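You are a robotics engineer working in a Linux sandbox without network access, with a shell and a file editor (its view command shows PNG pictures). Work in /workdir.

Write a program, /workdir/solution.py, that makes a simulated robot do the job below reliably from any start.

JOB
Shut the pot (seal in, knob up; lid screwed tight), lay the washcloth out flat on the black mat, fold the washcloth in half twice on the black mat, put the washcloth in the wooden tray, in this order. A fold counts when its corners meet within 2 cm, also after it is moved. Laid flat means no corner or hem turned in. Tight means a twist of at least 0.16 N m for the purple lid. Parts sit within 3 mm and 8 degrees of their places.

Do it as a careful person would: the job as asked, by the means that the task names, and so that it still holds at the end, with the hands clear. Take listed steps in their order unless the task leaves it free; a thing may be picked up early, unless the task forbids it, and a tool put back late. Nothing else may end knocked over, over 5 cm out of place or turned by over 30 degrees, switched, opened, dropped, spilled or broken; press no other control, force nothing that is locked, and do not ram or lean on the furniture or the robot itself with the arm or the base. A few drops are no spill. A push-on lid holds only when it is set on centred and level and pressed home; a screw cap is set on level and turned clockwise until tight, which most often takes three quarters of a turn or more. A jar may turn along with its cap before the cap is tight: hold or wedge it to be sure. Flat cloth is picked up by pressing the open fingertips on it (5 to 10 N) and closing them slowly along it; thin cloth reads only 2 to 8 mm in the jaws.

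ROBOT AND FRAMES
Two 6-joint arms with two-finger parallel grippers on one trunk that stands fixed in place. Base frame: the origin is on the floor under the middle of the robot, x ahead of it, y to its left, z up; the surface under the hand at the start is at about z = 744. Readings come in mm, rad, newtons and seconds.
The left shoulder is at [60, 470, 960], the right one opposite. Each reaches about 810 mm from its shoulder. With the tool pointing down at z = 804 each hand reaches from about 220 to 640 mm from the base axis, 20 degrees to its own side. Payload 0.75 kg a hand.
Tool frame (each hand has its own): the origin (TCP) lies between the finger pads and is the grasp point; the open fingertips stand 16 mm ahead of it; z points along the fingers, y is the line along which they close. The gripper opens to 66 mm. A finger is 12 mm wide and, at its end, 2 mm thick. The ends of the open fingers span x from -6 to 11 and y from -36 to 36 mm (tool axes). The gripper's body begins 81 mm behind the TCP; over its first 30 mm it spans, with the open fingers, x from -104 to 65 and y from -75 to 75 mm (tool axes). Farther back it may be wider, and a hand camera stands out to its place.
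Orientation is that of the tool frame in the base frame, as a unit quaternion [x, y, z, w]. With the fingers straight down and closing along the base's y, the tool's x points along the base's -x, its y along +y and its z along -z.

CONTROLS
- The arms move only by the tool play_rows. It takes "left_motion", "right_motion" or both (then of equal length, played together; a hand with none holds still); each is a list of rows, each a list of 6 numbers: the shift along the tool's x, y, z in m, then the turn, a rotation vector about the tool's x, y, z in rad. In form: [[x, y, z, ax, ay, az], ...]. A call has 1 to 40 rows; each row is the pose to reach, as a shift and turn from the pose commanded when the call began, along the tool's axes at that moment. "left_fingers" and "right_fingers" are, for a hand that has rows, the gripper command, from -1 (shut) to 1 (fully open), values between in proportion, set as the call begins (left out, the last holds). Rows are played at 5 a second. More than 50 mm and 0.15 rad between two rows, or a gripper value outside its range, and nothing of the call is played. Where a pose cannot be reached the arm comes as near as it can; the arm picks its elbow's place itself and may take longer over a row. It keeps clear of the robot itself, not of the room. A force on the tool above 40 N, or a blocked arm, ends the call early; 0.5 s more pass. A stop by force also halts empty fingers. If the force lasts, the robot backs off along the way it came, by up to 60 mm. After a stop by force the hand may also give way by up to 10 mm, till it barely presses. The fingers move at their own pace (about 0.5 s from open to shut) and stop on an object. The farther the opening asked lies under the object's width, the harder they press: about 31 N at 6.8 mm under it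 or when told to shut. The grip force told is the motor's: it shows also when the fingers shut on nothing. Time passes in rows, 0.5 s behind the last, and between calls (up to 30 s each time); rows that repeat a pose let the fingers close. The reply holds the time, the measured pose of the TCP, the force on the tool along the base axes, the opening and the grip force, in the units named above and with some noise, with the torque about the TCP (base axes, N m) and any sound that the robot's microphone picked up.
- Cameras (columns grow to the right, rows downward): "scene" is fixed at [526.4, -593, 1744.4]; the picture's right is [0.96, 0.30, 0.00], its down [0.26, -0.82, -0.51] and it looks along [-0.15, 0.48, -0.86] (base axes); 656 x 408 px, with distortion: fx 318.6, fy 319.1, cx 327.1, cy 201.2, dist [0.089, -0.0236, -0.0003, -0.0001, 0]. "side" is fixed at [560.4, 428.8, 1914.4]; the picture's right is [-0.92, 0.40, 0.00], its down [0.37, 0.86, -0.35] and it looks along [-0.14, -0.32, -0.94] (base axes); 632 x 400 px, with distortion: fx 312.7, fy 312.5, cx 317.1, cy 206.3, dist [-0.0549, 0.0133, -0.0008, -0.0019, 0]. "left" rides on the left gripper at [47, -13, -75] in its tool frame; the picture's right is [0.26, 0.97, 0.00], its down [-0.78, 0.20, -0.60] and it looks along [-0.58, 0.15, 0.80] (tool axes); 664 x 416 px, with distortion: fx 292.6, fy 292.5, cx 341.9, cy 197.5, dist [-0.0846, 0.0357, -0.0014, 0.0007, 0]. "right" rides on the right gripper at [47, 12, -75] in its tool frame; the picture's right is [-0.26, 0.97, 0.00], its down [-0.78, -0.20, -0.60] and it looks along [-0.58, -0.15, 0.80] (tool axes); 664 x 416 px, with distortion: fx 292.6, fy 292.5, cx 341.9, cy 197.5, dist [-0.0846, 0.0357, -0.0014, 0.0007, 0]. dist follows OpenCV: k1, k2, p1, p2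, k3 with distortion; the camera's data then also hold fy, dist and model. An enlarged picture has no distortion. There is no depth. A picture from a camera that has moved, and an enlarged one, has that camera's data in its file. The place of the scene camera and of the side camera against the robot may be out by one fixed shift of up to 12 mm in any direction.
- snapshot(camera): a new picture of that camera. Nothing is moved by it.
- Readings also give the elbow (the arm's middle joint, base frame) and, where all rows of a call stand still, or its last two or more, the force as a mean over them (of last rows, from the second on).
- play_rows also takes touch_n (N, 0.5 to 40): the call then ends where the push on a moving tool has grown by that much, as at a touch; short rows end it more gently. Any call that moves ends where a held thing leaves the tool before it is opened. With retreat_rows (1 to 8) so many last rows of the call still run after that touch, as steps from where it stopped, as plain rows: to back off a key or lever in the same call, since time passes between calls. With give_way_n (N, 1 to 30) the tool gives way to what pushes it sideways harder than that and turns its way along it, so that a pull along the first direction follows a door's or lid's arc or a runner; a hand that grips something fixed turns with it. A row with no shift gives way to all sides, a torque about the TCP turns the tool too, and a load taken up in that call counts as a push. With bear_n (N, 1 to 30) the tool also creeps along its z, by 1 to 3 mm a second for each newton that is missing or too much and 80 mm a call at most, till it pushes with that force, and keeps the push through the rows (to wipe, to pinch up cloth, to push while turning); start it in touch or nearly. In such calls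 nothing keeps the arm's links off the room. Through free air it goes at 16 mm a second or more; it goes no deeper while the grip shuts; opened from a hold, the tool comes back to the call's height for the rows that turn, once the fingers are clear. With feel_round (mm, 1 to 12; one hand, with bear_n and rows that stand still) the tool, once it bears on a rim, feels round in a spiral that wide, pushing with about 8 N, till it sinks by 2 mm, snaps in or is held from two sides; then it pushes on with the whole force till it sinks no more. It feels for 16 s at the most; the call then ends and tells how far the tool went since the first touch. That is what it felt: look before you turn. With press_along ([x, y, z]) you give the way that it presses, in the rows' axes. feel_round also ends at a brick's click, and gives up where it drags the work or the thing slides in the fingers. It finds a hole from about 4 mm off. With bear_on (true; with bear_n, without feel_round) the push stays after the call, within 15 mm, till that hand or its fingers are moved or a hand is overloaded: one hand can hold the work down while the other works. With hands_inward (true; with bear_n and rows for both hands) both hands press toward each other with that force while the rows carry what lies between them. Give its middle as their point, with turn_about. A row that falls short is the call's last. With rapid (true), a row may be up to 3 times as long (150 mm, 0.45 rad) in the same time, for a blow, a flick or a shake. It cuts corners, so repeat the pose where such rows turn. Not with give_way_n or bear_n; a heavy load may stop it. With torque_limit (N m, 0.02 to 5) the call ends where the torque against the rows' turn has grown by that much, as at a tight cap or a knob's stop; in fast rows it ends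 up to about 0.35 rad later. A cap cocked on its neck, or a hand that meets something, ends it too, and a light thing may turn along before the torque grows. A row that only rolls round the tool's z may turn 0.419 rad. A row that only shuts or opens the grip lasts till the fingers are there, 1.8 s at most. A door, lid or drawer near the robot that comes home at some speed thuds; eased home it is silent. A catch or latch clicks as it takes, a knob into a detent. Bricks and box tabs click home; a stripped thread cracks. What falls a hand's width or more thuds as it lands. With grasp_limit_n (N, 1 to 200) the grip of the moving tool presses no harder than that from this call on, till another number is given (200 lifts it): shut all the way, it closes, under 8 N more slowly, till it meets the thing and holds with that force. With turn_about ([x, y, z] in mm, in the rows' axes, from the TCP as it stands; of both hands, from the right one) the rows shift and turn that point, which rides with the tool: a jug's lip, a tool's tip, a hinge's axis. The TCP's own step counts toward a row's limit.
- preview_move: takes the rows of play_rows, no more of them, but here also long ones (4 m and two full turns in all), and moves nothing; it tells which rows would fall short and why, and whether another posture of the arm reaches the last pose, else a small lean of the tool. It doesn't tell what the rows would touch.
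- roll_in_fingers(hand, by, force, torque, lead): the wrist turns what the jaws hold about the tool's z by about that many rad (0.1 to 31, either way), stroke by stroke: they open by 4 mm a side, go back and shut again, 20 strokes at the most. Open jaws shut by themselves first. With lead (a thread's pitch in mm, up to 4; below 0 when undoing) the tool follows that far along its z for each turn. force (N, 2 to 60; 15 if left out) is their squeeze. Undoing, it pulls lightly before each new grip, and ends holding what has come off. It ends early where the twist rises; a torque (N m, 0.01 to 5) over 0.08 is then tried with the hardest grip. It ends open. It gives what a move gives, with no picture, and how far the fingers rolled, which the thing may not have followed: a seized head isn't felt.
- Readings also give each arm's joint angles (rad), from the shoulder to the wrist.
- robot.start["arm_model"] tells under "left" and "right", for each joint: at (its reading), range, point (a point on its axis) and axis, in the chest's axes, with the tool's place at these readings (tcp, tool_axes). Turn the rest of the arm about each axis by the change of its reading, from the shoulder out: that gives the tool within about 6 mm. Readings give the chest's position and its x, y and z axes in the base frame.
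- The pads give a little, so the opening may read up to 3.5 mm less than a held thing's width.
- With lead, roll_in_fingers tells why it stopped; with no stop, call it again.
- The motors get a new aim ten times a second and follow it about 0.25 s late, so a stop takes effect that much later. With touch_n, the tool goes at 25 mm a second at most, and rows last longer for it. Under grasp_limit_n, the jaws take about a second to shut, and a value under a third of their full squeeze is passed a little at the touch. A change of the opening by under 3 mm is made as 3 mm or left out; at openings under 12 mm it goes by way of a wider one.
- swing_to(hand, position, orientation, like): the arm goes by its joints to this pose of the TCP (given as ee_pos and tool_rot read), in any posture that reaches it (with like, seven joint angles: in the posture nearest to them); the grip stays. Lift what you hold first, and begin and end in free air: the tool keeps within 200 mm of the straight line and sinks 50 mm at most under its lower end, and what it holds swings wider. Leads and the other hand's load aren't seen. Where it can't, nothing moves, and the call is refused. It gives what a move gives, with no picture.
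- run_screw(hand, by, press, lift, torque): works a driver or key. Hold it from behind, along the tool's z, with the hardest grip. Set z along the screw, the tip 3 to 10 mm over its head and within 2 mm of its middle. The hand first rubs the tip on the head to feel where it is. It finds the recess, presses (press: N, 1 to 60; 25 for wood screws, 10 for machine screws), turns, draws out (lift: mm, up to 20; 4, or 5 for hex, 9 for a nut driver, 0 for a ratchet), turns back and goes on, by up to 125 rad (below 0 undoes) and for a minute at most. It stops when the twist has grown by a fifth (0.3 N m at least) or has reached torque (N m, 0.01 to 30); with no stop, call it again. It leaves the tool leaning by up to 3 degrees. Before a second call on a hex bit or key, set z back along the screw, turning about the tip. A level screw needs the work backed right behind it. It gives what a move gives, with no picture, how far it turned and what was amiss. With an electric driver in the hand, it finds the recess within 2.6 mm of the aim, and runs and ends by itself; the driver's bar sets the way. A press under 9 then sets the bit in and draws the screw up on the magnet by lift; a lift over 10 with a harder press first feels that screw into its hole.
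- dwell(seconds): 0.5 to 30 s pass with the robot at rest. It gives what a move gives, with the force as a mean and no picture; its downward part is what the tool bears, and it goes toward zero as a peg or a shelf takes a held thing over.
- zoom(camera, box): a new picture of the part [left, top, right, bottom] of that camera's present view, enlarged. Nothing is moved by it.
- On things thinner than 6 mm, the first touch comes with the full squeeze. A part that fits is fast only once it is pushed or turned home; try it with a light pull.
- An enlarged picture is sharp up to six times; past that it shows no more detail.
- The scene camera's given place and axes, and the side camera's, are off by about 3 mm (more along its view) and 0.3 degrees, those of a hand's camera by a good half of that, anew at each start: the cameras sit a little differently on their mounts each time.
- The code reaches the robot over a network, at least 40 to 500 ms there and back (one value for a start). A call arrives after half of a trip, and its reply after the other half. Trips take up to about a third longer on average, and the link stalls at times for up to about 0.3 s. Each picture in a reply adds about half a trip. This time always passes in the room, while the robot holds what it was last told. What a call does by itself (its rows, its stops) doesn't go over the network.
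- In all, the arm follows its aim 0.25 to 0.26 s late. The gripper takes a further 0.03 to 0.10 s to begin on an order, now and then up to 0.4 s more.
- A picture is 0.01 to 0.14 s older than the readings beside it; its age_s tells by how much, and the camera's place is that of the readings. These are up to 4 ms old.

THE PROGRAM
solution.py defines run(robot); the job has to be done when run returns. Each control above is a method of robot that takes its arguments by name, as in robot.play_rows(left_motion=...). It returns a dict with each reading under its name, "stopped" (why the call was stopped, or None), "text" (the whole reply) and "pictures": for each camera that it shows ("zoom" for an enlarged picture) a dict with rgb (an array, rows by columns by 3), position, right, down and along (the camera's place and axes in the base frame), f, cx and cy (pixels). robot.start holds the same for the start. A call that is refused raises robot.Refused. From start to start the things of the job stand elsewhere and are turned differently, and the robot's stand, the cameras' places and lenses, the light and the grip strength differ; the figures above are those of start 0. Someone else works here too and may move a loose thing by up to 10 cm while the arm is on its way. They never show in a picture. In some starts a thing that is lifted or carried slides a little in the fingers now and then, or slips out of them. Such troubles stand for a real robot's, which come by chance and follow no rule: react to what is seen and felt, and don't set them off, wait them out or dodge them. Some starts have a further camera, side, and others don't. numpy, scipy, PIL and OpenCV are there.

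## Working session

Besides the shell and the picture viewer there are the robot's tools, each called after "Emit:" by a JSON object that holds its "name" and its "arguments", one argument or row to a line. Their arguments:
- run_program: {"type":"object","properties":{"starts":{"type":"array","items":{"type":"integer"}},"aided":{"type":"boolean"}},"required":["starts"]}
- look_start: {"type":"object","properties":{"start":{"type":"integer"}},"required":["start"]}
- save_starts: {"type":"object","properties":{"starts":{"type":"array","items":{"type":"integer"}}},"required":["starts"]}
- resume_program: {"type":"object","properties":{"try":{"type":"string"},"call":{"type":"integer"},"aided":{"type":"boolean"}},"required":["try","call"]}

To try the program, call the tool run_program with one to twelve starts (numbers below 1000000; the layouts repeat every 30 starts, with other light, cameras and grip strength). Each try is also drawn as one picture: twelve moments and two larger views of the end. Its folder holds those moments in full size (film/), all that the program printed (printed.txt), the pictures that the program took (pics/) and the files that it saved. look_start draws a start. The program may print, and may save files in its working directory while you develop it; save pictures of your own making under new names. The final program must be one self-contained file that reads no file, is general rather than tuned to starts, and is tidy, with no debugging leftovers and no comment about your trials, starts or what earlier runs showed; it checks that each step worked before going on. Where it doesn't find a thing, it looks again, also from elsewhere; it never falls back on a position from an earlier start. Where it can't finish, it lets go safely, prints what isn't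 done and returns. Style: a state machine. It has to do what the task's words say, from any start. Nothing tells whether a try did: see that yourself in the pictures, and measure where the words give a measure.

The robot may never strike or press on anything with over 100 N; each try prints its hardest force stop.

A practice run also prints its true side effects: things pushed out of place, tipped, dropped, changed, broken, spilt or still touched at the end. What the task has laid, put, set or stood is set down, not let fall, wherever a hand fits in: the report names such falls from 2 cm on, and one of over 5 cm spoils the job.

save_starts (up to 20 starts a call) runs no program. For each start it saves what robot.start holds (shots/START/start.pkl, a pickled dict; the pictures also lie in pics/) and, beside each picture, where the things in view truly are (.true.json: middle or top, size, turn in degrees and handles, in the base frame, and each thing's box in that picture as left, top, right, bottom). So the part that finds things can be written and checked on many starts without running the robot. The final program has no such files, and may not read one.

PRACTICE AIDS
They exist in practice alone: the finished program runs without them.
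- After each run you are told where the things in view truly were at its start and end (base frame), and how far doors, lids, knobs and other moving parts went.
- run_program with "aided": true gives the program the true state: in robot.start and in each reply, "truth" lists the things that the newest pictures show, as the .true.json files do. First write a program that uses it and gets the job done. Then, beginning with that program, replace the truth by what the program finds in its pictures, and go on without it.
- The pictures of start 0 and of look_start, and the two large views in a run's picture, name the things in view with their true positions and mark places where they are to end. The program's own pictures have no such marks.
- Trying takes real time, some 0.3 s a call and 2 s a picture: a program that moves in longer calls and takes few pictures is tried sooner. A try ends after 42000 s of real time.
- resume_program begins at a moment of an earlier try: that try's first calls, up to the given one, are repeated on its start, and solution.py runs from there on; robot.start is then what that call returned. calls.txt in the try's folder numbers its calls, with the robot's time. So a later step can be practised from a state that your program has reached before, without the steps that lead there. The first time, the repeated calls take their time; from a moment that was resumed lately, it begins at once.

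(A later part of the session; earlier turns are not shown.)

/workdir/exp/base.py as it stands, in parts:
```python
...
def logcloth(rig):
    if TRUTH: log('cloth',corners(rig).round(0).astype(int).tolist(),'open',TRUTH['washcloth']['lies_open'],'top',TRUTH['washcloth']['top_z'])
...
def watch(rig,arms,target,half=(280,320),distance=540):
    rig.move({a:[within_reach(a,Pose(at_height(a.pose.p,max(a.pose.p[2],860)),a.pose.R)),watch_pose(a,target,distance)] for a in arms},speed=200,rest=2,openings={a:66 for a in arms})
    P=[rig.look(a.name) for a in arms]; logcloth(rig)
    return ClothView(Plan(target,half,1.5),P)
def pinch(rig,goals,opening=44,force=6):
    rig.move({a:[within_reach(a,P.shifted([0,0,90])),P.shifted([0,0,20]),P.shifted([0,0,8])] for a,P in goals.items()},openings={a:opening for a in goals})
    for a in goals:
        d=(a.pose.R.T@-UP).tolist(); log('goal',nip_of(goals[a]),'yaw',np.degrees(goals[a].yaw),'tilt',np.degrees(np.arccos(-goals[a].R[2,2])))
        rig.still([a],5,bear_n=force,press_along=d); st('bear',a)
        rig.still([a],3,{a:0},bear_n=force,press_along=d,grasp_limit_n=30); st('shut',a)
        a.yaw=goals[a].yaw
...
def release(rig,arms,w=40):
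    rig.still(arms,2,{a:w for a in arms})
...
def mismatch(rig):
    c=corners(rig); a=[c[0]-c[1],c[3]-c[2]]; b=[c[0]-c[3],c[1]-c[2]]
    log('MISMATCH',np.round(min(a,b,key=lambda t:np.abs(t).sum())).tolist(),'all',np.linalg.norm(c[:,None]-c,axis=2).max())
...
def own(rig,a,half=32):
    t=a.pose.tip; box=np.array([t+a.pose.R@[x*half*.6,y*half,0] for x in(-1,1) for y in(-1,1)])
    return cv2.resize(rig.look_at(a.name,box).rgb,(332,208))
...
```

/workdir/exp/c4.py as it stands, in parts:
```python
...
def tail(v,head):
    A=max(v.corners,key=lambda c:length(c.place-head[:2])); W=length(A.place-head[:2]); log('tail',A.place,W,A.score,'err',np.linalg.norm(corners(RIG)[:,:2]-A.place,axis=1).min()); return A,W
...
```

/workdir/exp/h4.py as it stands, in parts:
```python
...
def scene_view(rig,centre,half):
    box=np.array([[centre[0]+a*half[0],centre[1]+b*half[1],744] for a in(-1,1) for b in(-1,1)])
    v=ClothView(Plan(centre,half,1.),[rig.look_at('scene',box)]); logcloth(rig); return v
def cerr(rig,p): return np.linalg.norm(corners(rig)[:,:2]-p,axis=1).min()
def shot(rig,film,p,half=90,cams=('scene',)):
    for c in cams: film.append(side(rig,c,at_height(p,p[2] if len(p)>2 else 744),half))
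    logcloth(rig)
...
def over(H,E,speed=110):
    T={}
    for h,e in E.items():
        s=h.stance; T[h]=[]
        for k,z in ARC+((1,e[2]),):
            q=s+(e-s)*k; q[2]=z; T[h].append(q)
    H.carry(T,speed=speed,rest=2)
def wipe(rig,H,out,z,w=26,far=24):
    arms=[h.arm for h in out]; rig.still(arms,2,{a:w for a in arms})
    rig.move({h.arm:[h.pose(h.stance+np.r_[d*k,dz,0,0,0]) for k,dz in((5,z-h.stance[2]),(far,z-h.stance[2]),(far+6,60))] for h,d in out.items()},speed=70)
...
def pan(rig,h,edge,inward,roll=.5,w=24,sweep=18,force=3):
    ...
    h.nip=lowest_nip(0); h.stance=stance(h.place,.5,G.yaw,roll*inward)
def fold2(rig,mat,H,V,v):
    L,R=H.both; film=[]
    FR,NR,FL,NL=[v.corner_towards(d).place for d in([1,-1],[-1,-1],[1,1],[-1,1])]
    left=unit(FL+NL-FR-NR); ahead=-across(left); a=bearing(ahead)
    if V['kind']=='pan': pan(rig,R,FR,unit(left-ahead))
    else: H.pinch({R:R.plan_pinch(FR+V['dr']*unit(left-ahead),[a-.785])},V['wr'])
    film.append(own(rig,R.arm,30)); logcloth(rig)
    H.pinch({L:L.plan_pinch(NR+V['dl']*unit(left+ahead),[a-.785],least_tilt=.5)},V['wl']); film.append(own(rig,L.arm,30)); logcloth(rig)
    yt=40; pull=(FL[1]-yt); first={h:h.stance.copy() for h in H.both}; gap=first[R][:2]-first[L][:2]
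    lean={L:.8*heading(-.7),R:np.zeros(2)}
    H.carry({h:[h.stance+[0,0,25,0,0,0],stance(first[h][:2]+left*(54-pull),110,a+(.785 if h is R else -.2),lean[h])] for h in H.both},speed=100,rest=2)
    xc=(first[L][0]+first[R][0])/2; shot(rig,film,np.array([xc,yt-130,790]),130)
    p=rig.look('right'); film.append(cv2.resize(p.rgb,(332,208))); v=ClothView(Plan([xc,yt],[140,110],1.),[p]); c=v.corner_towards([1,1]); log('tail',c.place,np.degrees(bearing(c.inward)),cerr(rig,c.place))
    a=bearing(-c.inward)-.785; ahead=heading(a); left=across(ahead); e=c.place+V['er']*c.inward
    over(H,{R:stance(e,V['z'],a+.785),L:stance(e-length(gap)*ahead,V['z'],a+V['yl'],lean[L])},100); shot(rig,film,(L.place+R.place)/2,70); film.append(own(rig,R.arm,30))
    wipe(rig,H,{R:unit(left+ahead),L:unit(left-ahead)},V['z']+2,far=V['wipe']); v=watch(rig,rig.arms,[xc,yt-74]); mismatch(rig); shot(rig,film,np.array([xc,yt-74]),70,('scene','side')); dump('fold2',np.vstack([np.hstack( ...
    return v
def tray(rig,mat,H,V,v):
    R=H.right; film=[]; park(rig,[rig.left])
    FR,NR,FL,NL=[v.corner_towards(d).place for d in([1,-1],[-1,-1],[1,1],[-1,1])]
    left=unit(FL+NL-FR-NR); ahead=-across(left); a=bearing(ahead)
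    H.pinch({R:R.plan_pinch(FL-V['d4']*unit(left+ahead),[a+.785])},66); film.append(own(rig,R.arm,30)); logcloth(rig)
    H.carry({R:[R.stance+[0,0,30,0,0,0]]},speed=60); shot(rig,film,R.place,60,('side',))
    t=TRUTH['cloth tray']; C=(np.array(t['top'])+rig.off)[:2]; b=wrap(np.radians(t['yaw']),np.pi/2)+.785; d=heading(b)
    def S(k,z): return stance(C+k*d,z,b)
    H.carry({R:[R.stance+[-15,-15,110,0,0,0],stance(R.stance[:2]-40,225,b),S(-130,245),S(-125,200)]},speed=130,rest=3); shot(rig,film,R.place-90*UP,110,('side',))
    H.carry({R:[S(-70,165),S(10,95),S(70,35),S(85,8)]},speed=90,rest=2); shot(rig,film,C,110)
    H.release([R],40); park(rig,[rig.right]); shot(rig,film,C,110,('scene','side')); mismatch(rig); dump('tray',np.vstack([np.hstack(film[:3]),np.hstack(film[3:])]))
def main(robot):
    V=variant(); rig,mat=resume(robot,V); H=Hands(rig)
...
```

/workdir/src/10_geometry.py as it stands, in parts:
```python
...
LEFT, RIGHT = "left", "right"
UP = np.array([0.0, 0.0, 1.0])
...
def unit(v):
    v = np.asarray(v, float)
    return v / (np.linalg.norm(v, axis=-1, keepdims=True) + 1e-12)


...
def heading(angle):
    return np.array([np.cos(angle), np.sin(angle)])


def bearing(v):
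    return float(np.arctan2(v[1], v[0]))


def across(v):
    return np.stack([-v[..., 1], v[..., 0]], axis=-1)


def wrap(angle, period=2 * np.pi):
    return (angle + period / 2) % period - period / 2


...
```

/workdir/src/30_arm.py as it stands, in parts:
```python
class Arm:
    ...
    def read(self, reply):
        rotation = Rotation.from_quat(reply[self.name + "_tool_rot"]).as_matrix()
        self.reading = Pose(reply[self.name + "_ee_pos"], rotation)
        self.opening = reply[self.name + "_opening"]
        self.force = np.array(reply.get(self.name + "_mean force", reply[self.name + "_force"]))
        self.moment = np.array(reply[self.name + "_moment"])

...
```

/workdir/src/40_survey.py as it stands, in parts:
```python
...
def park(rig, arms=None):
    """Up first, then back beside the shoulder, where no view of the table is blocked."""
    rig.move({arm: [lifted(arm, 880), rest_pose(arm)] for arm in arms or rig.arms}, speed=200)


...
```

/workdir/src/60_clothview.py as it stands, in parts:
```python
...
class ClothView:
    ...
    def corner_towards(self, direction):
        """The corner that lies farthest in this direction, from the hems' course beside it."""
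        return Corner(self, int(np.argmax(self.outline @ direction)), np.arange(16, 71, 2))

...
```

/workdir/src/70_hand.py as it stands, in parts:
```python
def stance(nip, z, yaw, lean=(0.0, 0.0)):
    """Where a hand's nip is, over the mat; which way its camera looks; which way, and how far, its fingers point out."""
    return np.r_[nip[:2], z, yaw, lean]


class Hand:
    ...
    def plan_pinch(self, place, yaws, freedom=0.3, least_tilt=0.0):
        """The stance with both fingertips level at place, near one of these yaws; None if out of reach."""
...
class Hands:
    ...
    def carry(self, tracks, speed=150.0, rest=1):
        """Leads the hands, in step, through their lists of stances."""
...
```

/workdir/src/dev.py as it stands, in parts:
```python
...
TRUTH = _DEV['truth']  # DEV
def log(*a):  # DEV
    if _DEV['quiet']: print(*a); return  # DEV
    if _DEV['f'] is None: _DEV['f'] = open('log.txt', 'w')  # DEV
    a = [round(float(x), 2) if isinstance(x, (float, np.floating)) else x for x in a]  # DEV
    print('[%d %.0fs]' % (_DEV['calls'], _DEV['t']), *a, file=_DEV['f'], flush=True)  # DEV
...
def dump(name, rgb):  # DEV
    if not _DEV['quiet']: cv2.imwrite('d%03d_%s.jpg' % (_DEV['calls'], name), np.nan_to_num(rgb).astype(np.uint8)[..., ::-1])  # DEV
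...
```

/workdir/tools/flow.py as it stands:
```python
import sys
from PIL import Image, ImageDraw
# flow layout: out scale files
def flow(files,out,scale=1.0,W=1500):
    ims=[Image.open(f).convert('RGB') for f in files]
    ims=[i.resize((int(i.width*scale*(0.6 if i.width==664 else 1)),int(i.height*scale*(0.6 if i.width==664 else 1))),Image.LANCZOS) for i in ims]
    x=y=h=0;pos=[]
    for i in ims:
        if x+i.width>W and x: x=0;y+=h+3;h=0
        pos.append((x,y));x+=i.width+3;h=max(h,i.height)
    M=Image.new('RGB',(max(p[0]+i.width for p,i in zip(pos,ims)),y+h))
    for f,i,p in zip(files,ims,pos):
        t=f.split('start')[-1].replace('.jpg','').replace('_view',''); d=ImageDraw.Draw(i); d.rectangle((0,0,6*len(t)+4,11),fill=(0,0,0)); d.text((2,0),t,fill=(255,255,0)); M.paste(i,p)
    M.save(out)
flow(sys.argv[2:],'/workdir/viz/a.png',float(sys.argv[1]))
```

```bash
cd /workdir; cat src/60_clothview.py src/65_clothmoves.py src/70_hand.py; cat exp/c4.py; cat mk lg
```

```text
CLOTH_SIDE = 296.0
CLOTH_Z = MAT_Z + 1.5
FIRST_STRIPE, STRIPE_PITCH = 30.0, 60.0


def yellowness(colour):
    return -0.5 * colour[..., 0] + 2 * colour[..., 1]


def cloth_masks(colour, step):
    """Where a plan shows cloth, and where it shows the cloth's white stripes."""
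    yellow = cv2.morphologyEx((yellowness(colour) > 0.62).astype(np.uint8), cv2.MORPH_OPEN, disc(2 / step))
    white = (colour[..., 2] > -0.05) & (colour[..., 0] < -0.2) & (cv2.dilate(yellow, disc(10 / step)) > 0)
    cloth = cv2.morphologyEx(yellow | white, cv2.MORPH_CLOSE, disc(7 / step))
    return cv2.morphologyEx(cloth, cv2.MORPH_OPEN, disc(2 / step)) > 0, (cloth > 0) & (yellow == 0)


def fit_line(points):
    """A point on the line, its direction from the first point to the last, and the largest miss."""
    middle = points.mean(axis=0)
    direction = np.linalg.svd(points - middle)[2][0]
    direction = direction * np.sign(direction @ (points[-1] - points[0]) + 1e-9)
    return middle, direction, np.abs((points - middle) @ across(direction)).max()


def crossing(a, along_a, b, along_b):
    return a + along_a * ((b - a) @ across(along_b)) / (along_a @ across(along_b) + 1e-9)


class Corner:
    """A sharp bend of the cloth's outline. Its score tells how much it is like a flat corner of the hem."""

    def __init__(self, view, index, span=np.arange(8, 41, 2)):
        lines = [fit_line(view.along(index, way * span)) for way in (1, -1)]
        self.index = index
        self.legs = np.array([line[1] for line in lines])
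        self.angle = np.arccos(np.clip(self.legs[0] @ self.legs[1], -1, 1))
        self.inward = unit(self.legs.sum(axis=0))
        self.place = crossing(*lines[0][:2], *lines[1][:2])
        if length(self.place - view.outline[index]) > 14:
            self.place = view.outline[index]
        self.hems = [view.straight_run(index, way) for way in (1, -1)]
        square = abs(self.angle - np.pi / 2) < 0.3 and max(line[2] for line in lines) < 3.5
        self.score = max(self.pattern(view, *legs) for legs in (self.legs, self.legs[::-1])) if square else 0.0

    def pattern(self, view, along, other):
        """The share of a stripe along one hem that is white, less the share of white beside it."""
        def white(offsets):
            places = self.place + np.arange(6, 43, 4)[:, None, None] * along + np.array(offsets)[:, None] * other
            return view.at(view.stripes, places).mean()

        return max(white(stripe + np.array([-2, 0, 2])) - 2 * white(stripe + np.array([-21, -17, -13, 13, 17]))
                   for stripe in FIRST_STRIPE + np.array([-3, 0, 3]))


class ClothView:
    """The cloth as several pictures show it from above."""

    def __init__(self, plan, pictures, z=CLOTH_Z):
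        self.plan = plan
        seen = np.array([plan.draw(picture, z, picture.hidden) < 0.5 for picture in pictures])
        masks, stripes = np.swapaxes([cloth_masks(plan.draw(picture, z), plan.step) for picture in pictures], 0, 1)
        self.stripes = ((stripes & seen).sum(axis=0) / np.maximum(seen.sum(axis=0), 1)).astype(np.float32)
        self.unseen = cv2.dilate((~seen.any(axis=0)).astype(np.float32), disc(4 / plan.step))
        mask = (masks & seen).any(axis=0) & (masks | ~seen).all(axis=0)
        contours = cv2.findContours(mask.astype(np.uint8), cv2.RETR_EXTERNAL, cv2.CHAIN_APPROX_NONE)[0]
        contour = max(contours, key=cv2.contourArea, default=None)
        self.area = 0.0 if contour is None else cv2.contourArea(contour) * plan.step ** 2
        self.found = self.area > 1200
        if self.found:
            self.mask = cv2.drawContours(np.zeros(plan.shape, np.uint8), [contour], -1, 1, -1) > 0
            self.middle = plan.xy[self.mask].mean(axis=0)
            self.trace(plan.place(contour[:, 0]))
            self.corners = [Corner(self, index) for index in self.bends()]
        dump_view(self, pictures, seen, z)  # DEV

    def trace(self, points):
        """The outline, a point every 2 mm, anticlockwise."""
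        if (across(points - self.middle) * (np.roll(points, -1, axis=0) - points)).sum() < 0:
            points = points[::-1]
        points = np.mean([np.roll(points, k, axis=0) for k in range(-1, 2)], axis=0)
        run = np.r_[0, np.cumsum(np.linalg.norm(np.diff(points, axis=0, append=points[:1]), axis=1))]
        marks = np.arange(0, run[-1], 2.0)
        self.outline = np.column_stack([np.interp(marks, run[:-1], c, period=run[-1]) for c in points.T])
        self.clear = self.at(self.unseen, self.outline[None])[0] < 0.5

    def at(self, image, places):
        cells = self.plan.cell(places).astype(np.float32)
        return cv2.remap(image, cells[..., 0], cells[..., 1], cv2.INTER_LINEAR, borderMode=cv2.BORDER_REPLICATE)

    def along(self, index, distance):
        return self.outline[(index + np.round(np.asarray(distance) / 2).astype(int)) % len(self.outline)]

    def bends(self):
        """Where the outline is in clear view and turns outwards most sharply."""
        ahead = unit(np.roll(self.outline, -10, axis=0) - self.outline)
        behind = unit(self.outline - np.roll(self.outline, 10, axis=0))
        bend = np.arctan2((across(behind) * ahead).sum(axis=1), (behind * ahead).sum(axis=1))
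        near = range(-10, 11)
        sharpest = bend >= np.max([np.roll(bend, k) for k in near], axis=0)
        return np.flatnonzero(sharpest & (bend > 0.8) & np.all([np.roll(self.clear, k) for k in near], axis=0))

    def straight_run(self, index, way):
        """How far the outline runs on from a corner without a kink."""
        for distance in range(24, int(CLOTH_SIDE), 6):
            first, last = (self.along(index, way * np.array([start, start + 16])) for start in (8, distance))
            if (unit(first[1] - first[0]) @ unit(last[1] - last[0]) < 0.9
                    or not self.clear[(index + way * (distance + 16) // 2) % len(self.clear)]):
                break
        return distance + 6

    def corner_towards(self, direction):
        """The corner that lies farthest in this direction, from the hems' course beside it."""
        return Corner(self, int(np.argmax(self.outline @ direction)), np.arange(16, 71, 2))

    @property
    def true_corners(self):
        return [corner for corner in self.corners if corner.score > 0.5] if self.found else []


def nip_offset(axes):
    """From the TCP to where the fingertips meet the table: their lower corner if the hand leans."""
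    lean = np.clip(-axes[2, 0] / 0.25, 0, 1)
    return axes @ [2.5 + 7 * lean, 0, FINGER_TIP]


def nip_pose(nip, axes):
    return Pose(nip - nip_offset(axes), axes)


def nip_of(pose):
    return pose.p + nip_offset(pose.R)


def carry_pose(arm, tip, yaw, least_tilt=0.0):
    """Fingertips at tip, swung out from the shoulder no more than reach demands; drawn in if need be."""
    tip = np.array(tip, float)
    for _ in range(40):
        for tilt in np.arange(least_tilt, 1.6, 0.03):
            pose = nip_pose(tip, tool_axes(yaw, tilt, arm.azimuth(tip)))
            if arm.reaches(pose, arm.STRETCH - 5):
                pose.yaw = yaw
                return pose
        tip = tip - 8 * at_height(heading(arm.azimuth(tip)), 0.0)
    raise Trouble(f"the {arm.name} hand cannot carry the cloth there")


def pinch_pose(arm, tip, yaw, freedom=0.0):
    """Both fingertips level at tip, closing across yaw give or take freedom; None if out of reach."""
    best, best_cost = None, np.inf
    azimuth = arm.azimuth(tip)
    for change in np.arange(-freedom, freedom + 0.01, 0.1) if freedom else [0.0]:
        turned = azimuth + wrap(yaw + change - azimuth, np.pi)
        for tilt in np.arange(0.0, 0.85, 0.04):
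            pose = nip_pose(tip, tool_axes(turned, tilt))
            if arm.reaches(pose):
                cost = 2 * tilt ** 2 + change ** 2
                if cost < best_cost:
                    best, best_cost = pose, cost
                    best.yaw = turned
                break
    return best


def watch_pose(arm, target, distance=540.0):
    """The camera sees target between the open fingers, from as steeply above as it can."""
    target = at_height(target, MAT_Z)
    azimuth = arm.azimuth(target)
    sight = unit([0, 0, FINGER_TIP] - arm.mount.p)
    side = unit(np.cross(sight, np.cross([0, 1, 0], sight)))
    for slant in np.arange(0.2, 1.3, 0.04):
        aimed = tool_axes(azimuth, slant)
        axes = aimed @ np.array([np.cross(side, sight), side, sight])
        pose = Pose(target - distance * aimed[:, 2] - axes @ arm.mount.p, axes)
        if arm.reaches(pose, arm.STRETCH - 15):
            break
    return pose


def aim_pose(arm, eye, target):
    """The camera stands at eye and sees target between the open fingers."""
    sight = unit([0, 0, FINGER_TIP] - arm.mount.p)
    side = unit(np.cross(sight, np.cross([0, 1, 0], sight)))
    line = unit(target - eye)
    axes = tool_axes(bearing(line), np.arccos(-line[2])) @ np.array([np.cross(side, sight), side, sight])
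    return Pose(eye - axes @ arm.mount.p, axes)


def hanging_length(picture, tip):
    """How far the cloth hangs down from tip; 0 if it does not."""
    step = 2.0
    sideways = at_height(across(unit((tip - picture.pose.p)[:2])), 0.0)
    drops, offsets = np.arange(0, tip[2] - MAT_Z, step), np.arange(-200, 201, step)
    pixels = picture.project(tip - drops[:, None, None] * UP + offsets[:, None] * sideways)
    cloth = cloth_masks(picture.sample(pixels), step)[0]
    labels = cv2.connectedComponents(cloth.astype(np.uint8))[1]
    below = labels[(drops > 20) & (drops < 120)][:, np.abs(offsets) < 50]
    dump('hang', picture.sample(pixels, picture.rgb.astype(np.float32)) * (0.6 + 0.4 * cloth[..., None]))  # DEV
    if (below > 0).mean() < 0.15:
        return 0.0
    return float(drops[(labels == np.bincount(below[below > 0]).argmax()).any(axis=1)].max())


def stance(nip, z, yaw, lean=(0.0, 0.0)):
    """Where a hand's nip is, over the mat; which way its camera looks; which way, and how far, its fingers point out."""
    return np.r_[nip[:2], z, yaw, lean]


class Hand:
    """An arm that pinches and carries cloth, led by stances."""

    def __init__(self, arm):
        self.arm = arm
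        self.stance = None
        self.nip = np.array([2.5, 0.0, FINGER_TIP])

    @property
    def place(self):
        pose = self.arm.pose
        return pose.p + pose.R @ self.nip

    def exact_pose(self, stance, nip):
        axes = tool_axes(stance[3], length(stance[4:]), bearing(stance[4:]))
        return Pose(stance[:3] + MAT_Z * UP - axes @ nip, axes)

    def pose(self, stance):
        """The stance's pose, leaning out further and at last drawn in as reach demands."""
        outward = heading(self.arm.azimuth(stance))
        for drawn in np.arange(0, 200, 8):
            for lean in np.arange(0, 1.55 - stance[4:] @ outward, 0.03):
                pose = self.exact_pose(stance + np.r_[-drawn * outward, 0, 0, lean * outward], self.nip)
                if self.arm.reaches(pose, self.arm.STRETCH - 5):
                    return pose
        raise Trouble(f"the {self.arm.name} hand cannot carry the cloth there")

    def plan_pinch(self, place, yaws, freedom=0.3, least_tilt=0.0):
        """The stance with both fingertips level at place, near one of these yaws; None if out of reach."""
        choices = []
        for yaw in yaws:
            for change in np.arange(-freedom, freedom + 0.01, 0.1):
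                for tilt in np.arange(least_tilt, 0.9, 0.04):
                    choice = stance(place, 0.5, yaw + change, tilt * heading(yaw + change))
                    if self.arm.reaches(self.exact_pose(choice, lowest_nip(tilt))):
                        choices.append((tilt ** 2 + 2 * change ** 2, len(choices), choice))
                        break
        return min(choices)[2] if choices else None


def lowest_nip(tilt):
    """Where the fingertips meet the table, in the tool frame: at their lower corner if the hand leans."""
    return np.array([2.5 + 7 * min(tilt / 0.25, 1.0), 0.0, FINGER_TIP])


class Hands:
    """What both hands do with cloth."""

    PRESS = 6.0
    HOLDS = 0.6

    def __init__(self, rig):
        self.rig = rig
        self.left, self.right = self.both = Hand(rig.left), Hand(rig.right)

    def pinch(self, stances, opening):
        """Presses the open fingertips down at each hand's stance and shuts them."""
        if any(choice is None for choice in stances.values()):
            raise Trouble("the cloth is out of reach")
        goals = {}
        for hand, choice in stances.items():
            hand.stance, hand.nip = choice, lowest_nip(length(choice[4:]))
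            goals[hand.arm] = hand.exact_pose(choice, hand.nip)
        rig = self.rig
        rig.move({arm: [within_reach(arm, goal.shifted(70 * UP)), goal.shifted(30 * UP),
                        arm.pushing(goal, 12 * UP), arm.pushing(goal, 5 * UP)] for arm, goal in goals.items()},
                 openings={arm: opening for arm in goals}, rest=1)
        rig.move({arm: [arm.pushing(goal, 2 * UP), goal, arm.pushing(goal, -self.PRESS * UP)]
                  for arm, goal in goals.items()}, speed=30, rest=1, touching=True)
        for hand in stances: log("  landed", hand.arm.name, "off", hand.place - hand.stance[:3] - MAT_Z * UP, "yaw", np.degrees(hand.stance[3]), "tilt", np.degrees(length(hand.stance[4:])), hand.arm.force)  # DEV
        rig.shut(list(goals), 30)
        for hand in stances: log("  shut", hand.arm.name, hand.arm.opening, "off", hand.place - hand.stance[:3] - MAT_Z * UP, hand.arm.force)  # DEV
        for hand in stances:
            hand.stance[:2] = hand.place[:2]

    def carry(self, tracks, speed=150.0, rest=1):
        """Leads the hands, in step, through their lists of stances."""
        legs = {hand: [hand.stance] + track for hand, track in tracks.items()}
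        goals = {hand.arm: [] for hand in tracks}
        for k in range(len(next(iter(tracks.values())))):
            steps = max(max(length(leg[k + 1][:3] - leg[k][:3]) / 60, length(leg[k + 1][3:] - leg[k][3:]) / 0.4)
                        for leg in legs.values())
            for hand, leg in legs.items():
                goals[hand.arm] += [hand.pose(s) for s in np.linspace(leg[k], leg[k + 1], int(steps) + 2)[1:]]
                hand.stance = leg[k + 1]
        stopped = self.rig.move(goals, speed=speed, rest=rest)
        for hand in tracks: log("  carried", hand.arm.name, hand.arm.opening, hand.place - MAT_Z * UP, "off", hand.place - hand.stance[:3] - MAT_Z * UP, "tilt", np.degrees(np.arccos(-hand.arm.pose.R[2, 2])))  # DEV
        if stopped or any(hand.arm.opening < self.HOLDS for hand in tracks):
            raise Trouble("the cloth slipped or the hand was stopped")

    def release(self, hands, opening=26.0):
        """Opens the fingers and lifts them off the cloth."""
        arms = [hand.arm for hand in hands]
        self.rig.still(arms, 2, {arm: opening for arm in arms})
        self.rig.move({arm: within_reach(arm, arm.pose.shifted(55 * UP)) for arm in arms}, speed=80)
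def hang(rig,mat,a,over):
    b=rig.other(a); H=at_height(mat.place([-110,a.side*40]),MAT_Z+450)
    t=a.pose.tip; y=a.azimuth(H)
    lead(rig,{a:[(t+[0,0,60],a.yaw),(at_height(over,MAT_Z+400),a.yaw),(H,y)]},speed=180)
    eye=b.shoulder+[230,b.side*-40,-10]
    rig.move({b:aim_pose(b,eye,a.pose.tip-[0,0,260])},speed=200,rest=2,openings={b:66})
    h=hanging_length(rig.look(b.name),a.pose.tip); logcloth(rig); log('HANG',h,'true',a.pose.tip[2]-corners(rig)[:,2].min(),'held at',np.sort(np.linalg.norm(corners(rig)-a.pose.tip,axis=1)))
    return h
def trail(rig,mat,a,h,drag=170):
    b=rig.other(a); rig.move({b:rest_pose(b).shifted([-40,b.side*60,0])},speed=200)
    S=mat.place([-180,-a.side*170]); d=unit(mat.place([100,a.side*330])-S); y=a.azimuth(at_height(mat.place([-100,0]),0))
    lead(rig,{a:[(at_height(S,MAT_Z+h+25),y)]},speed=180,rest=3)
    S=a.pose.tip[:2]
    lead(rig,{a:[(at_height(S+d*130,MAT_Z+h-45),y),(at_height(S+d*(drag+h-70),MAT_Z+90),y),(at_height(S+d*(drag+h-30),MAT_Z+20),y)]},speed=150,rest=1); st('trailed',a)
def tail(v,head):
    A=max(v.corners,key=lambda c:length(c.place-head[:2])); W=length(A.place-head[:2]); log('tail',A.place,W,A.score,'err',np.linalg.norm(corners(RIG)[:,:2]-A.place,axis=1).min()); return A,W
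def main(robot):
    global RIG
    rig,mat=begin(robot); L,R=rig.arms; RIG=rig
    c=np.array(TRUTH['washcloth']['centre'])+rig.off
    yc=np.clip(0,mat.centre[1]-45,mat.centre[1]+45)
    v=watch(rig,[L],c[:2])
    for i in np.argsort(-np.linalg.norm(v.outline-v.middle,axis=1))[::3]:
        p=v.outline[i]; d=unit(v.middle-p); P=pinch_pose(L,at_height(p+20*d,746),bearing(d),1.0)
        if P is not None: break
    onhem=False
    for attempt in range(4):
        pinch(rig,{L:P},opening=36)
        h=hang(rig,mat,L,v.middle)
        if h==0: return
        trail(rig,mat,L,h); head=L.pose.tip
        if onhem and 325<h<395: break
        release(rig,[L]); v=watch(rig,[L,R],(head[:2]+mat.place([-150,-100]))/2); park(rig,[R]); A,W=tail(v,head)
        w=(1,-1)[int(np.argmax(A.hems))]; d=min(max(A.hems)-8,80); onhem=h>260 and d>45
        if onhem:
            t=unit(v.along(A.index,w*d)-v.along(A.index,w*(d-25))); P=pinch_pose(L,at_height(v.along(A.index,w*d)+w*10*across(t),745),bearing(t),1.5)
        else: P=pinch_pose(L,at_height(A.place+20*A.inward,745),bearing(A.inward),1.5)
    else: return
    v=watch(rig,[R],mat.place([-90,-30])); A,W=tail(v,head)
    pinch(rig,{R:pinch_pose(R,at_height(A.place+20*A.inward,745),bearing(A.inward),.8)},opening=34)
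    W=max(length(L.pose.tip-R.pose.tip)-5,h-35); log('W',W)
    def both(x,z,W): return {a:np.array([mat.centre[0]+x,yc+a.side*W/2,MAT_Z+z]) for a in rig.arms}
    def spun():
        d=wrap(np.pi/2-bearing(L.pose.tip-R.pose.tip)); return {a:a.yaw+d for a in rig.arms}
    Y=spun(); T=[both(-230,255,W),both(-110,185,W),both(70,70,W),both(110,20,W)]
    lead(rig,{a:[(a.pose.tip+[0,0,180],a.yaw),(T[0][a],Y[a])] for a in rig.arms},rest=4); see(rig,mat.place([-230,0]),200,(760,1050))
    lead(rig,{a:[(t[a],Y[a]) for t in T[1:]] for a in rig.arms},rest=1)
    release(rig,[L]); v=watch(rig,[L],mat.place([-60,0]))
    D=min(v.corners,key=lambda k:k.place[0]); log('D',D.place,D.score,length(D.place-R.pose.tip[:2]),'err',np.linalg.norm(corners(RIG)[:,:2]-D.place,axis=1).min())
    if abs(length(D.place-R.pose.tip[:2])-280)>45: return
    pinch(rig,{L:pinch_pose(L,at_height(D.place+20*D.inward,745),bearing(D.inward),.8)},opening=34)
    W=268; Y=spun(); log('yaws',np.degrees(list(Y.values())))
    T=[both(-50,200,W),both(170,310,W),both(90,240,W),both(-130,55,W),both(-180,8,W)]
    lead(rig,{a:[(T[0][a],Y[a]),(T[1][a],Y[a])] for a in rig.arms},rest=4); see(rig,mat.place([100,0]),200,(760,1050))
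    lead(rig,{a:[(t[a],Y[a]) for t in T[2:]] for a in rig.arms},rest=1)
    release(rig,rig.arms); v=watch(rig,[L,R],mat.place([-50,0]))
    checkpoint('flat',(rig,mat))
#!/bin/bash
# dev build: core + the given experiment files
cd /workdir; cat src/10_geometry.py src/dev.py src/[2-8]*.py "$@" > solution.py; python3 -m py_compile solution.py
#!/bin/bash
# lg RUNDIR... : short log
cd /workdir; for r in "$@"; do echo "== $r"; grep -v "view area\|variant\|checkp\|told: {'stopped" runs/$r*/log.txt -h | cut -c1-${W:-190} | awk '{k=$0; sub(/^\[[^]]*\] /,"",k); if(k!=p)print; p=k}'; done
```

```bash
cd /workdir; ls runs/039_start9 runs/039_start9/pics runs/040_start9/pics; python3 - <<'E'
import cv2,glob,numpy as np
ims=[]
for r in('039','040'):
    f=sorted(glob.glob(f'runs/{r}_start9/pics/*.png'))[-4:]
    print(f)
    ims.append(np.hstack([cv2.resize(cv2.imread(x),(400,250)) for x in f]))
cv2.imwrite('viz/a.png',np.vstack(ims))
E
```

```text
runs/039_start9:
calls.txt
d082_view.jpg
d093_view.jpg
film
film.png
lags.pkl
log.txt
pics
pics.pkl
printed.txt
solution.py

runs/039_start9/pics:
115_right.json
115_right.png
118_left.json
118_left.png
119_right.json
119_right.png
123_zoom.json
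123_zoom.png
128_zoom.json
128_zoom.png
130_zoom.json
130_zoom.png
131_right.json
131_right.png

runs/040_start9/pics:
116_right.json
116_right.png
118_left.json
118_left.png
119_right.json
119_right.png
125_zoom.json
125_zoom.png
129_zoom.json
129_zoom.png
132_zoom.json
132_zoom.png
133_right.json
133_right.png
['runs/039_start9/pics/123_zoom.png', 'runs/039_start9/pics/128_zoom.png', 'runs/039_start9/pics/130_zoom.png', 'runs/039_start9/pics/131_right.png']
['runs/040_start9/pics/125_zoom.png', 'runs/040_start9/pics/129_zoom.png', 'runs/040_start9/pics/132_zoom.png', 'runs/040_start9/pics/133_right.png']
```

View /workdir/viz/a.png

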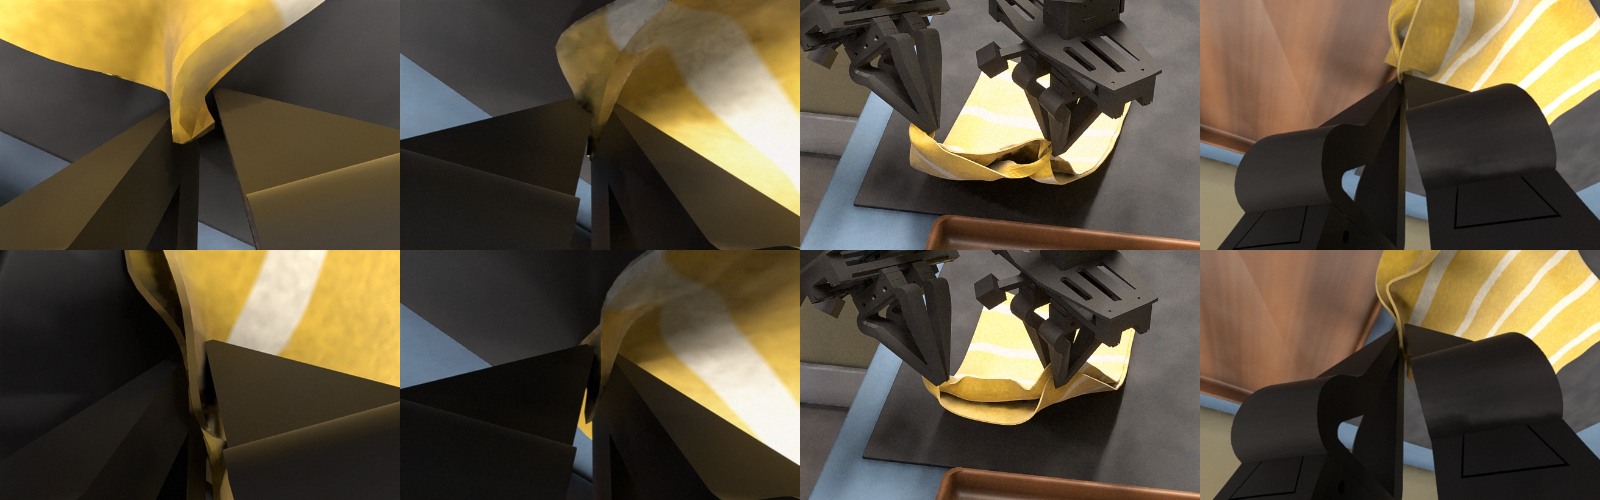

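```bash
cd /workdir
python3 - <<'E'
s=open('exp/h4.py').read()
a=s.index('def fold2'); b=s.index('def main')
new='''def fold2(rig,mat,H,V,v):
    L,R=H.both; film=[]
    FR,NR,FL,NL=[v.corner_towards(d).place for d in([1,-1],[-1,-1],[1,1],[-1,1])]
    left=unit(FL+NL-FR-NR); ahead=-across(left); a=bearing(ahead)
    pan(rig,L,FL,unit(-left-ahead),sweep=V['sweep'])
    film.append(own(rig,L.arm,30)); logcloth(rig)
    H.pinch({R:R.plan_pinch(NL+V['dl']*unit(ahead-left),[a+.785],least_tilt=.5)},V['wl']); film.append(own(rig,R.arm,30)); logcloth(rig)
    first={h:h.stance.copy() for h in H.both}; gap=first[L][:2]-first[R][:2]; log('in',first[L][:2]-FL,first[R][:2]-NL,'gap',gap)
    yt=V['yt']; pull=yt-FR[1]
    lean={R:.8*heading(.7),L:np.zeros(2)}
    H.carry({h:[h.stance+[0,0,25,0,0,0],stance(first[h][:2]+left*(pull-V['short']),110,a+(0 if h is L else .2),lean[h])] for h in H.both},speed=100,rest=2)
    xc=(first[L][0]+first[R][0])/2; shot(rig,film,np.array([xc,yt+130,790]),130)
    v=scene_view(rig,[xc+40,yt+30],[120,90]); c=v.corner_towards([1,-1]); log('tail',c.place,np.degrees(bearing(c.inward)),cerr(rig,c.place))
    a=bearing(-c.inward)+.785; ahead=heading(a); left=across(ahead); e=c.place+V['er']*c.inward
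    over(H,{L:stance(e,V['z'],a+.785),R:stance(e-gap@ahead*ahead+V['en']*left,V['z'],a-V['yl'],lean[R])},100); shot(rig,film,(L.place+R.place)/2,70); film.append(own(rig,L.arm,30)); film.append(own(rig,R.arm,30))
    wipe(rig,H,{L:unit(ahead-left),R:unit(-left-ahead)},V['z']+2,far=V['wipe']); v=watch(rig,rig.arms,[xc,yt+74]); mismatch(rig); shot(rig,film,np.array([xc,yt+74]),70,('scene','side')); dump('fold2',np.vstack([np.hstack(film[:4]),np.hstack(film[4:])]))
    return v
def tray(rig,mat,H,V,v):
    R=H.right; film=[]; park(rig,[rig.left])
    FR,NR,FL,NL=[v.corner_towards(d).place for d in([1,-1],[-1,-1],[1,1],[-1,1])]
    left=unit(FL+NL-FR-NR); ahead=-across(left); a=bearing(ahead)
    H.pinch({R:R.plan_pinch(FR+V['d4']*unit(left-ahead),[a-.785])},66); film.append(own(rig,R.arm,30)); logcloth(rig)
    H.carry({R:[R.stance+[0,0,30,0,0,0]]},speed=60); shot(rig,film,R.place,60,('scene',))
    t=TRUTH['cloth tray']; C=(np.array(t['top'])+rig.off)[:2]; b=wrap(np.radians(t['yaw']),np.pi/2)-.785; d=heading(b)
    def S(k,z): return stance(C+k*d,z,b)
    H.carry({R:[R.stance+[-15,15,110,0,0,0],stance(R.stance[:2]+[-40,40],225,b),S(-130,245),S(-125,200)]},speed=130,rest=3); shot(rig,film,R.place-90*UP,110,('side',))
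    H.carry({R:[S(-70,165),S(10,95),S(70,35),S(85,8)]},speed=90,rest=2); shot(rig,film,C,110)
    H.release([R],40); park(rig,[rig.right]); shot(rig,film,C,110,('scene','side')); mismatch(rig); dump('tray',np.vstack([np.hstack(film[:3]),np.hstack(film[3:])]))
'''
open('exp/h5.py','w').write(s[:a]+new+s[b:])
E
cat > queue.txt <<'E'
['041',dict(ck='038_start9/ck_fold1',start=2,sweep=18,dl=12,wl=34,er=24,en=0,z=10,yl=.5,wipe=26,d4=20,yt=-70,short=34)]
E
./mk exp/base.py exp/h5.py
```

```text
(no output)
```

Emit:
{"name": "resume_program", "arguments": {
  "try": "038_start9",
  "call": 88,
  "aided": true
}}

```text
start 9: the program ran to its end; ended at 223 s after 15 calls; force stops 0; side effects: washcloth is still touched; picture: runs/041_start9/film.png
truly, at the start (base frame, mm): body butter pot middle [306.0, 319.0, 766.0], turned -93.0 degrees; white seal middle [394.0, 351.0, 746.0], turned 6.0 degrees; purple lid middle [368.0, 487.0, 750.0], turned 169.0 degrees; washcloth middle [550.0, 413.0, 762.0], its own corners [[563.0, 410.0, 741.0], [593.0, 322.0, 746.0], [496.0, 465.0, 741.0], [568.0, 547.0, 744.0]], 24% lying open; black mat top [490.0, 50.0, 744.0], turned -90.0 degrees; cloth tray top [534.0, -301.0, 746.0], turned -90.0 degrees
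truly, at the end (base frame, mm): body butter pot middle [306.0, 319.0, 766.0], turned -93.0 degrees; white seal middle [394.0, 351.0, 746.0], turned 6.0 degrees; purple lid middle [368.0, 487.0, 750.0], turned 169.0 degrees; washcloth middle [418.0, 89.0, 783.0], its own corners [[480.0, -49.0, 753.0], [482.0, -33.0, 760.0], [455.0, 173.0, 886.0], [457.0, 174.0, 859.0]], 41% lying open; black mat top [490.0, 50.0, 744.0], turned -90.0 degrees; cloth tray top [534.0, -301.0, 746.0], turned -90.0 degrees
EXC
```

```bash
cd /workdir; W=150 ./lg 041; python3 tools/flow.py 0.75 runs/041_start9/d*.jpg
```

```text
== 041
[82 198s] cloth [[468, -156, 751], [467, -149, 760], [477, 135, 752], [481, 138, 749]] open 0.51 top 760.0
[84 205s]    touch open 23.0 in -6.7 side 1.5 z 0.7 F [ 0.3 -2.5  7.4]
[85 208s]    swept open 23.7 in 28.5 side 0.3 z 0.9 F [ 6.3 -1.7  0.2]
[86 210s]    shut open 3.2 in 33.1 side 1.9 z 5.2 F [-8.8  2.2  6.3]
[87 210s] cloth [[468, -156, 752], [471, -141, 760], [469, 123, 782], [464, 114, 757]] open 0.48 top 782.0
[89 217s]   landed right off [0.3 1.8 2.5] yaw 44.06 tilt 30.94 [-0.7 -2.2 10.2]
[90 218s]   shut right 2.7 off [11.3 -4.4  2.4] [ 0.1 -3.4 11.2]
[91 218s] cloth [[468, -156, 752], [471, -141, 760], [470, 123, 782], [464, 114, 757]] open 0.48 top 782.0
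[91 218s] in [-23.5 -25.3] [ 19.7 -13. ] gap [104.2 -17.3]
[92 222s]   carried left 2.9 [457.5 170.  108.8] off [-2.6 -0.4 -1.2] tilt 0.94
[92 222s]   carried right 2.1 [361.1 186.6 108.5] off [ 5.1 -1.1 -1.5] tilt 54.27
[93 222s] cloth [[483, -53, 753], [485, -37, 760], [458, 169, 886], [460, 170, 859]] open 0.41 top 886.0
[94 222s] tail [488.5 -51.5] 131.44 5.58
[94 222s] Traceback (most recent call last):
  File "solution.py", line 1390, in run
    try: main(robot)
         ~~~~^^^^^^^
  File "solution.py", line 1594, in main
                        ~~~~~^^^^^^^^^^^^^^^
  File "solution.py", line 1576, in fold2
    over(H,{L:stance(e,V['z'],a+.785),R:stance(e-gap@ahead*ahead+V['en']*left,V['z'],a-V['yl'],lean[R])},100); shot(rig,film,(L.place+R.place)/2,70); 
    ~~~~^^^^^^^^^^^^^^^^^^^^^^^^^^^^^^^^^^^^^^^^^^^^^^^^^^^^^^^^^^^^^^^^^^^^^^^^^^^^^^^^^^^^^^^^^^^^^^^^^^^^^
  File "solution.py", line 1534, in over
    H.carry(T,speed=speed,rest=2)
    ~~~~~~~^^^^^^^^^^^^^^^^^^^^^^
  File "solution.py", line 1332, in carry
    goals[hand.arm] += [hand.pose(s) for s in np.linspace(leg[k], leg[k + 1], int(steps) + 2)[1:]]
                        ~~~~~~~~~^^^
  File "solution.py", line 1274, in pose
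    raise Trouble(f"the {self.arm.name} hand cannot carry the cloth there")
<run_path>.Trouble: the right hand cannot carry the cloth there

[94 222s] real seconds 58.35
```

View /workdir/viz/a.png

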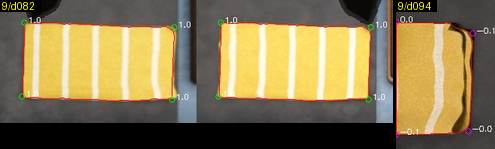

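```bash
cd /workdir; python3 - <<'E'
s=open('src/70_hand.py').read()
s=s.replace('''        """The stance's pose, leaning out further and at last drawn in as reach demands."""''','''        """The stance's pose, leaning out or back and at last drawn in as reach demands."""''')
s=s.replace("for lean in np.arange(0, 1.55 - stance[4:] @ outward, 0.03):","for lean in sorted(np.arange(-0.6, 1.55 - stance[4:] @ outward, 0.03), key=abs):")
open('src/70_hand.py','w').write(s)
s=open('exp/h5.py').read()
s=s.replace("    pan(rig,L,FL,unit(-left-ahead),sweep=V['sweep'])\n","""    if V['kind']=='pan': pan(rig,L,FL,unit(-left-ahead),sweep=V['sweep'])
    else: H.pinch({L:L.plan_pinch(FL+V['dr']*unit(-left-ahead),[a+V['y'][0]],0)},V['wr'])
""")
s=s.replace("a+(0 if h is L else .2)","a+(V['y'][1] if h is L else .2)").replace("L:stance(e,V['z'],a+.785)","L:stance(e,V['z'],a+V['y'][2])").replace("a-V['yl'],lean[R])","a-V['yl'],V['lean']*heading(.1))")
open('exp/h5.py','w').write(s)
E
cat > queue.txt <<'E'
['042',dict(ck='038_start9/ck_fold1',start=2,kind='straddle',dr=18,wr=60,y=(.785,.3,-.785),dl=12,wl=34,er=16,en=4,z=10,yl=.5,lean=.65,wipe=26,d4=20,yt=-70,short=34),
dict(ck='038_start9/ck_fold1',start=2,kind='straddle',dr=18,wr=60,y=(.6,1.4,1.85),dl=12,wl=34,er=16,en=4,z=10,yl=.5,lean=.65,wipe=26,d4=20,yt=-70,short=34)]
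E
./mk exp/base.py exp/h5.py
```

```text
(no output)
```

Emit:
{"name": "resume_program", "arguments": {
  "try": "038_start9",
  "call": 88,
  "aided": true
}}

```text
start 9: the program ran to its end; ended at 220 s after 12 calls; force stops 0; side effects: washcloth is still touched; picture: runs/042_start9/film.png
truly, at the start (base frame, mm): body butter pot middle [306.0, 319.0, 766.0], turned -93.0 degrees; white seal middle [394.0, 351.0, 746.0], turned 6.0 degrees; purple lid middle [368.0, 487.0, 750.0], turned 169.0 degrees; washcloth middle [550.0, 413.0, 762.0], its own corners [[563.0, 410.0, 741.0], [593.0, 322.0, 746.0], [496.0, 465.0, 741.0], [568.0, 547.0, 744.0]], 24% lying open; black mat top [490.0, 50.0, 744.0], turned -90.0 degrees; cloth tray top [534.0, -301.0, 746.0], turned -90.0 degrees
truly, at the end (base frame, mm): body butter pot middle [306.0, 319.0, 766.0], turned -93.0 degrees; white seal middle [394.0, 351.0, 746.0], turned 6.0 degrees; purple lid middle [368.0, 487.0, 750.0], turned 169.0 degrees; washcloth middle [423.0, 88.0, 776.0], its own corners [[492.0, -53.0, 753.0], [489.0, -42.0, 761.0], [475.0, 190.0, 857.0], [473.0, 188.0, 861.0]], 39% lying open; black mat top [490.0, 50.0, 744.0], turned -90.0 degrees; cloth tray top [534.0, -301.0, 746.0], turned -90.0 degrees
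EXC
```

Emit:
{"name": "resume_program", "arguments": {
  "try": "038_start9",
  "call": 88,
  "aided": true
}}

```text
start 9: the program ran to its end; ended at 224 s after 12 calls; force stops 0; side effects: washcloth is still touched; picture: runs/043_start9/film.png
truly, at the start (base frame, mm): body butter pot middle [306.0, 319.0, 766.0], turned -93.0 degrees; white seal middle [394.0, 351.0, 746.0], turned 6.0 degrees; purple lid middle [368.0, 487.0, 750.0], turned 169.0 degrees; washcloth middle [550.0, 413.0, 762.0], its own corners [[563.0, 410.0, 741.0], [593.0, 322.0, 746.0], [496.0, 465.0, 741.0], [568.0, 547.0, 744.0]], 24% lying open; black mat top [490.0, 50.0, 744.0], turned -90.0 degrees; cloth tray top [534.0, -301.0, 746.0], turned -90.0 degrees
truly, at the end (base frame, mm): body butter pot middle [306.0, 319.0, 766.0], turned -93.0 degrees; white seal middle [394.0, 351.0, 746.0], turned 6.0 degrees; purple lid middle [368.0, 487.0, 750.0], turned 169.0 degrees; washcloth middle [436.0, 81.0, 775.0], its own corners [[512.0, -45.0, 751.0], [508.0, -37.0, 760.0], [468.0, 192.0, 861.0], [468.0, 193.0, 851.0]], 37% lying open; black mat top [490.0, 50.0, 744.0], turned -90.0 degrees; cloth tray top [534.0, -301.0, 746.0], turned -90.0 degrees
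EXC
```

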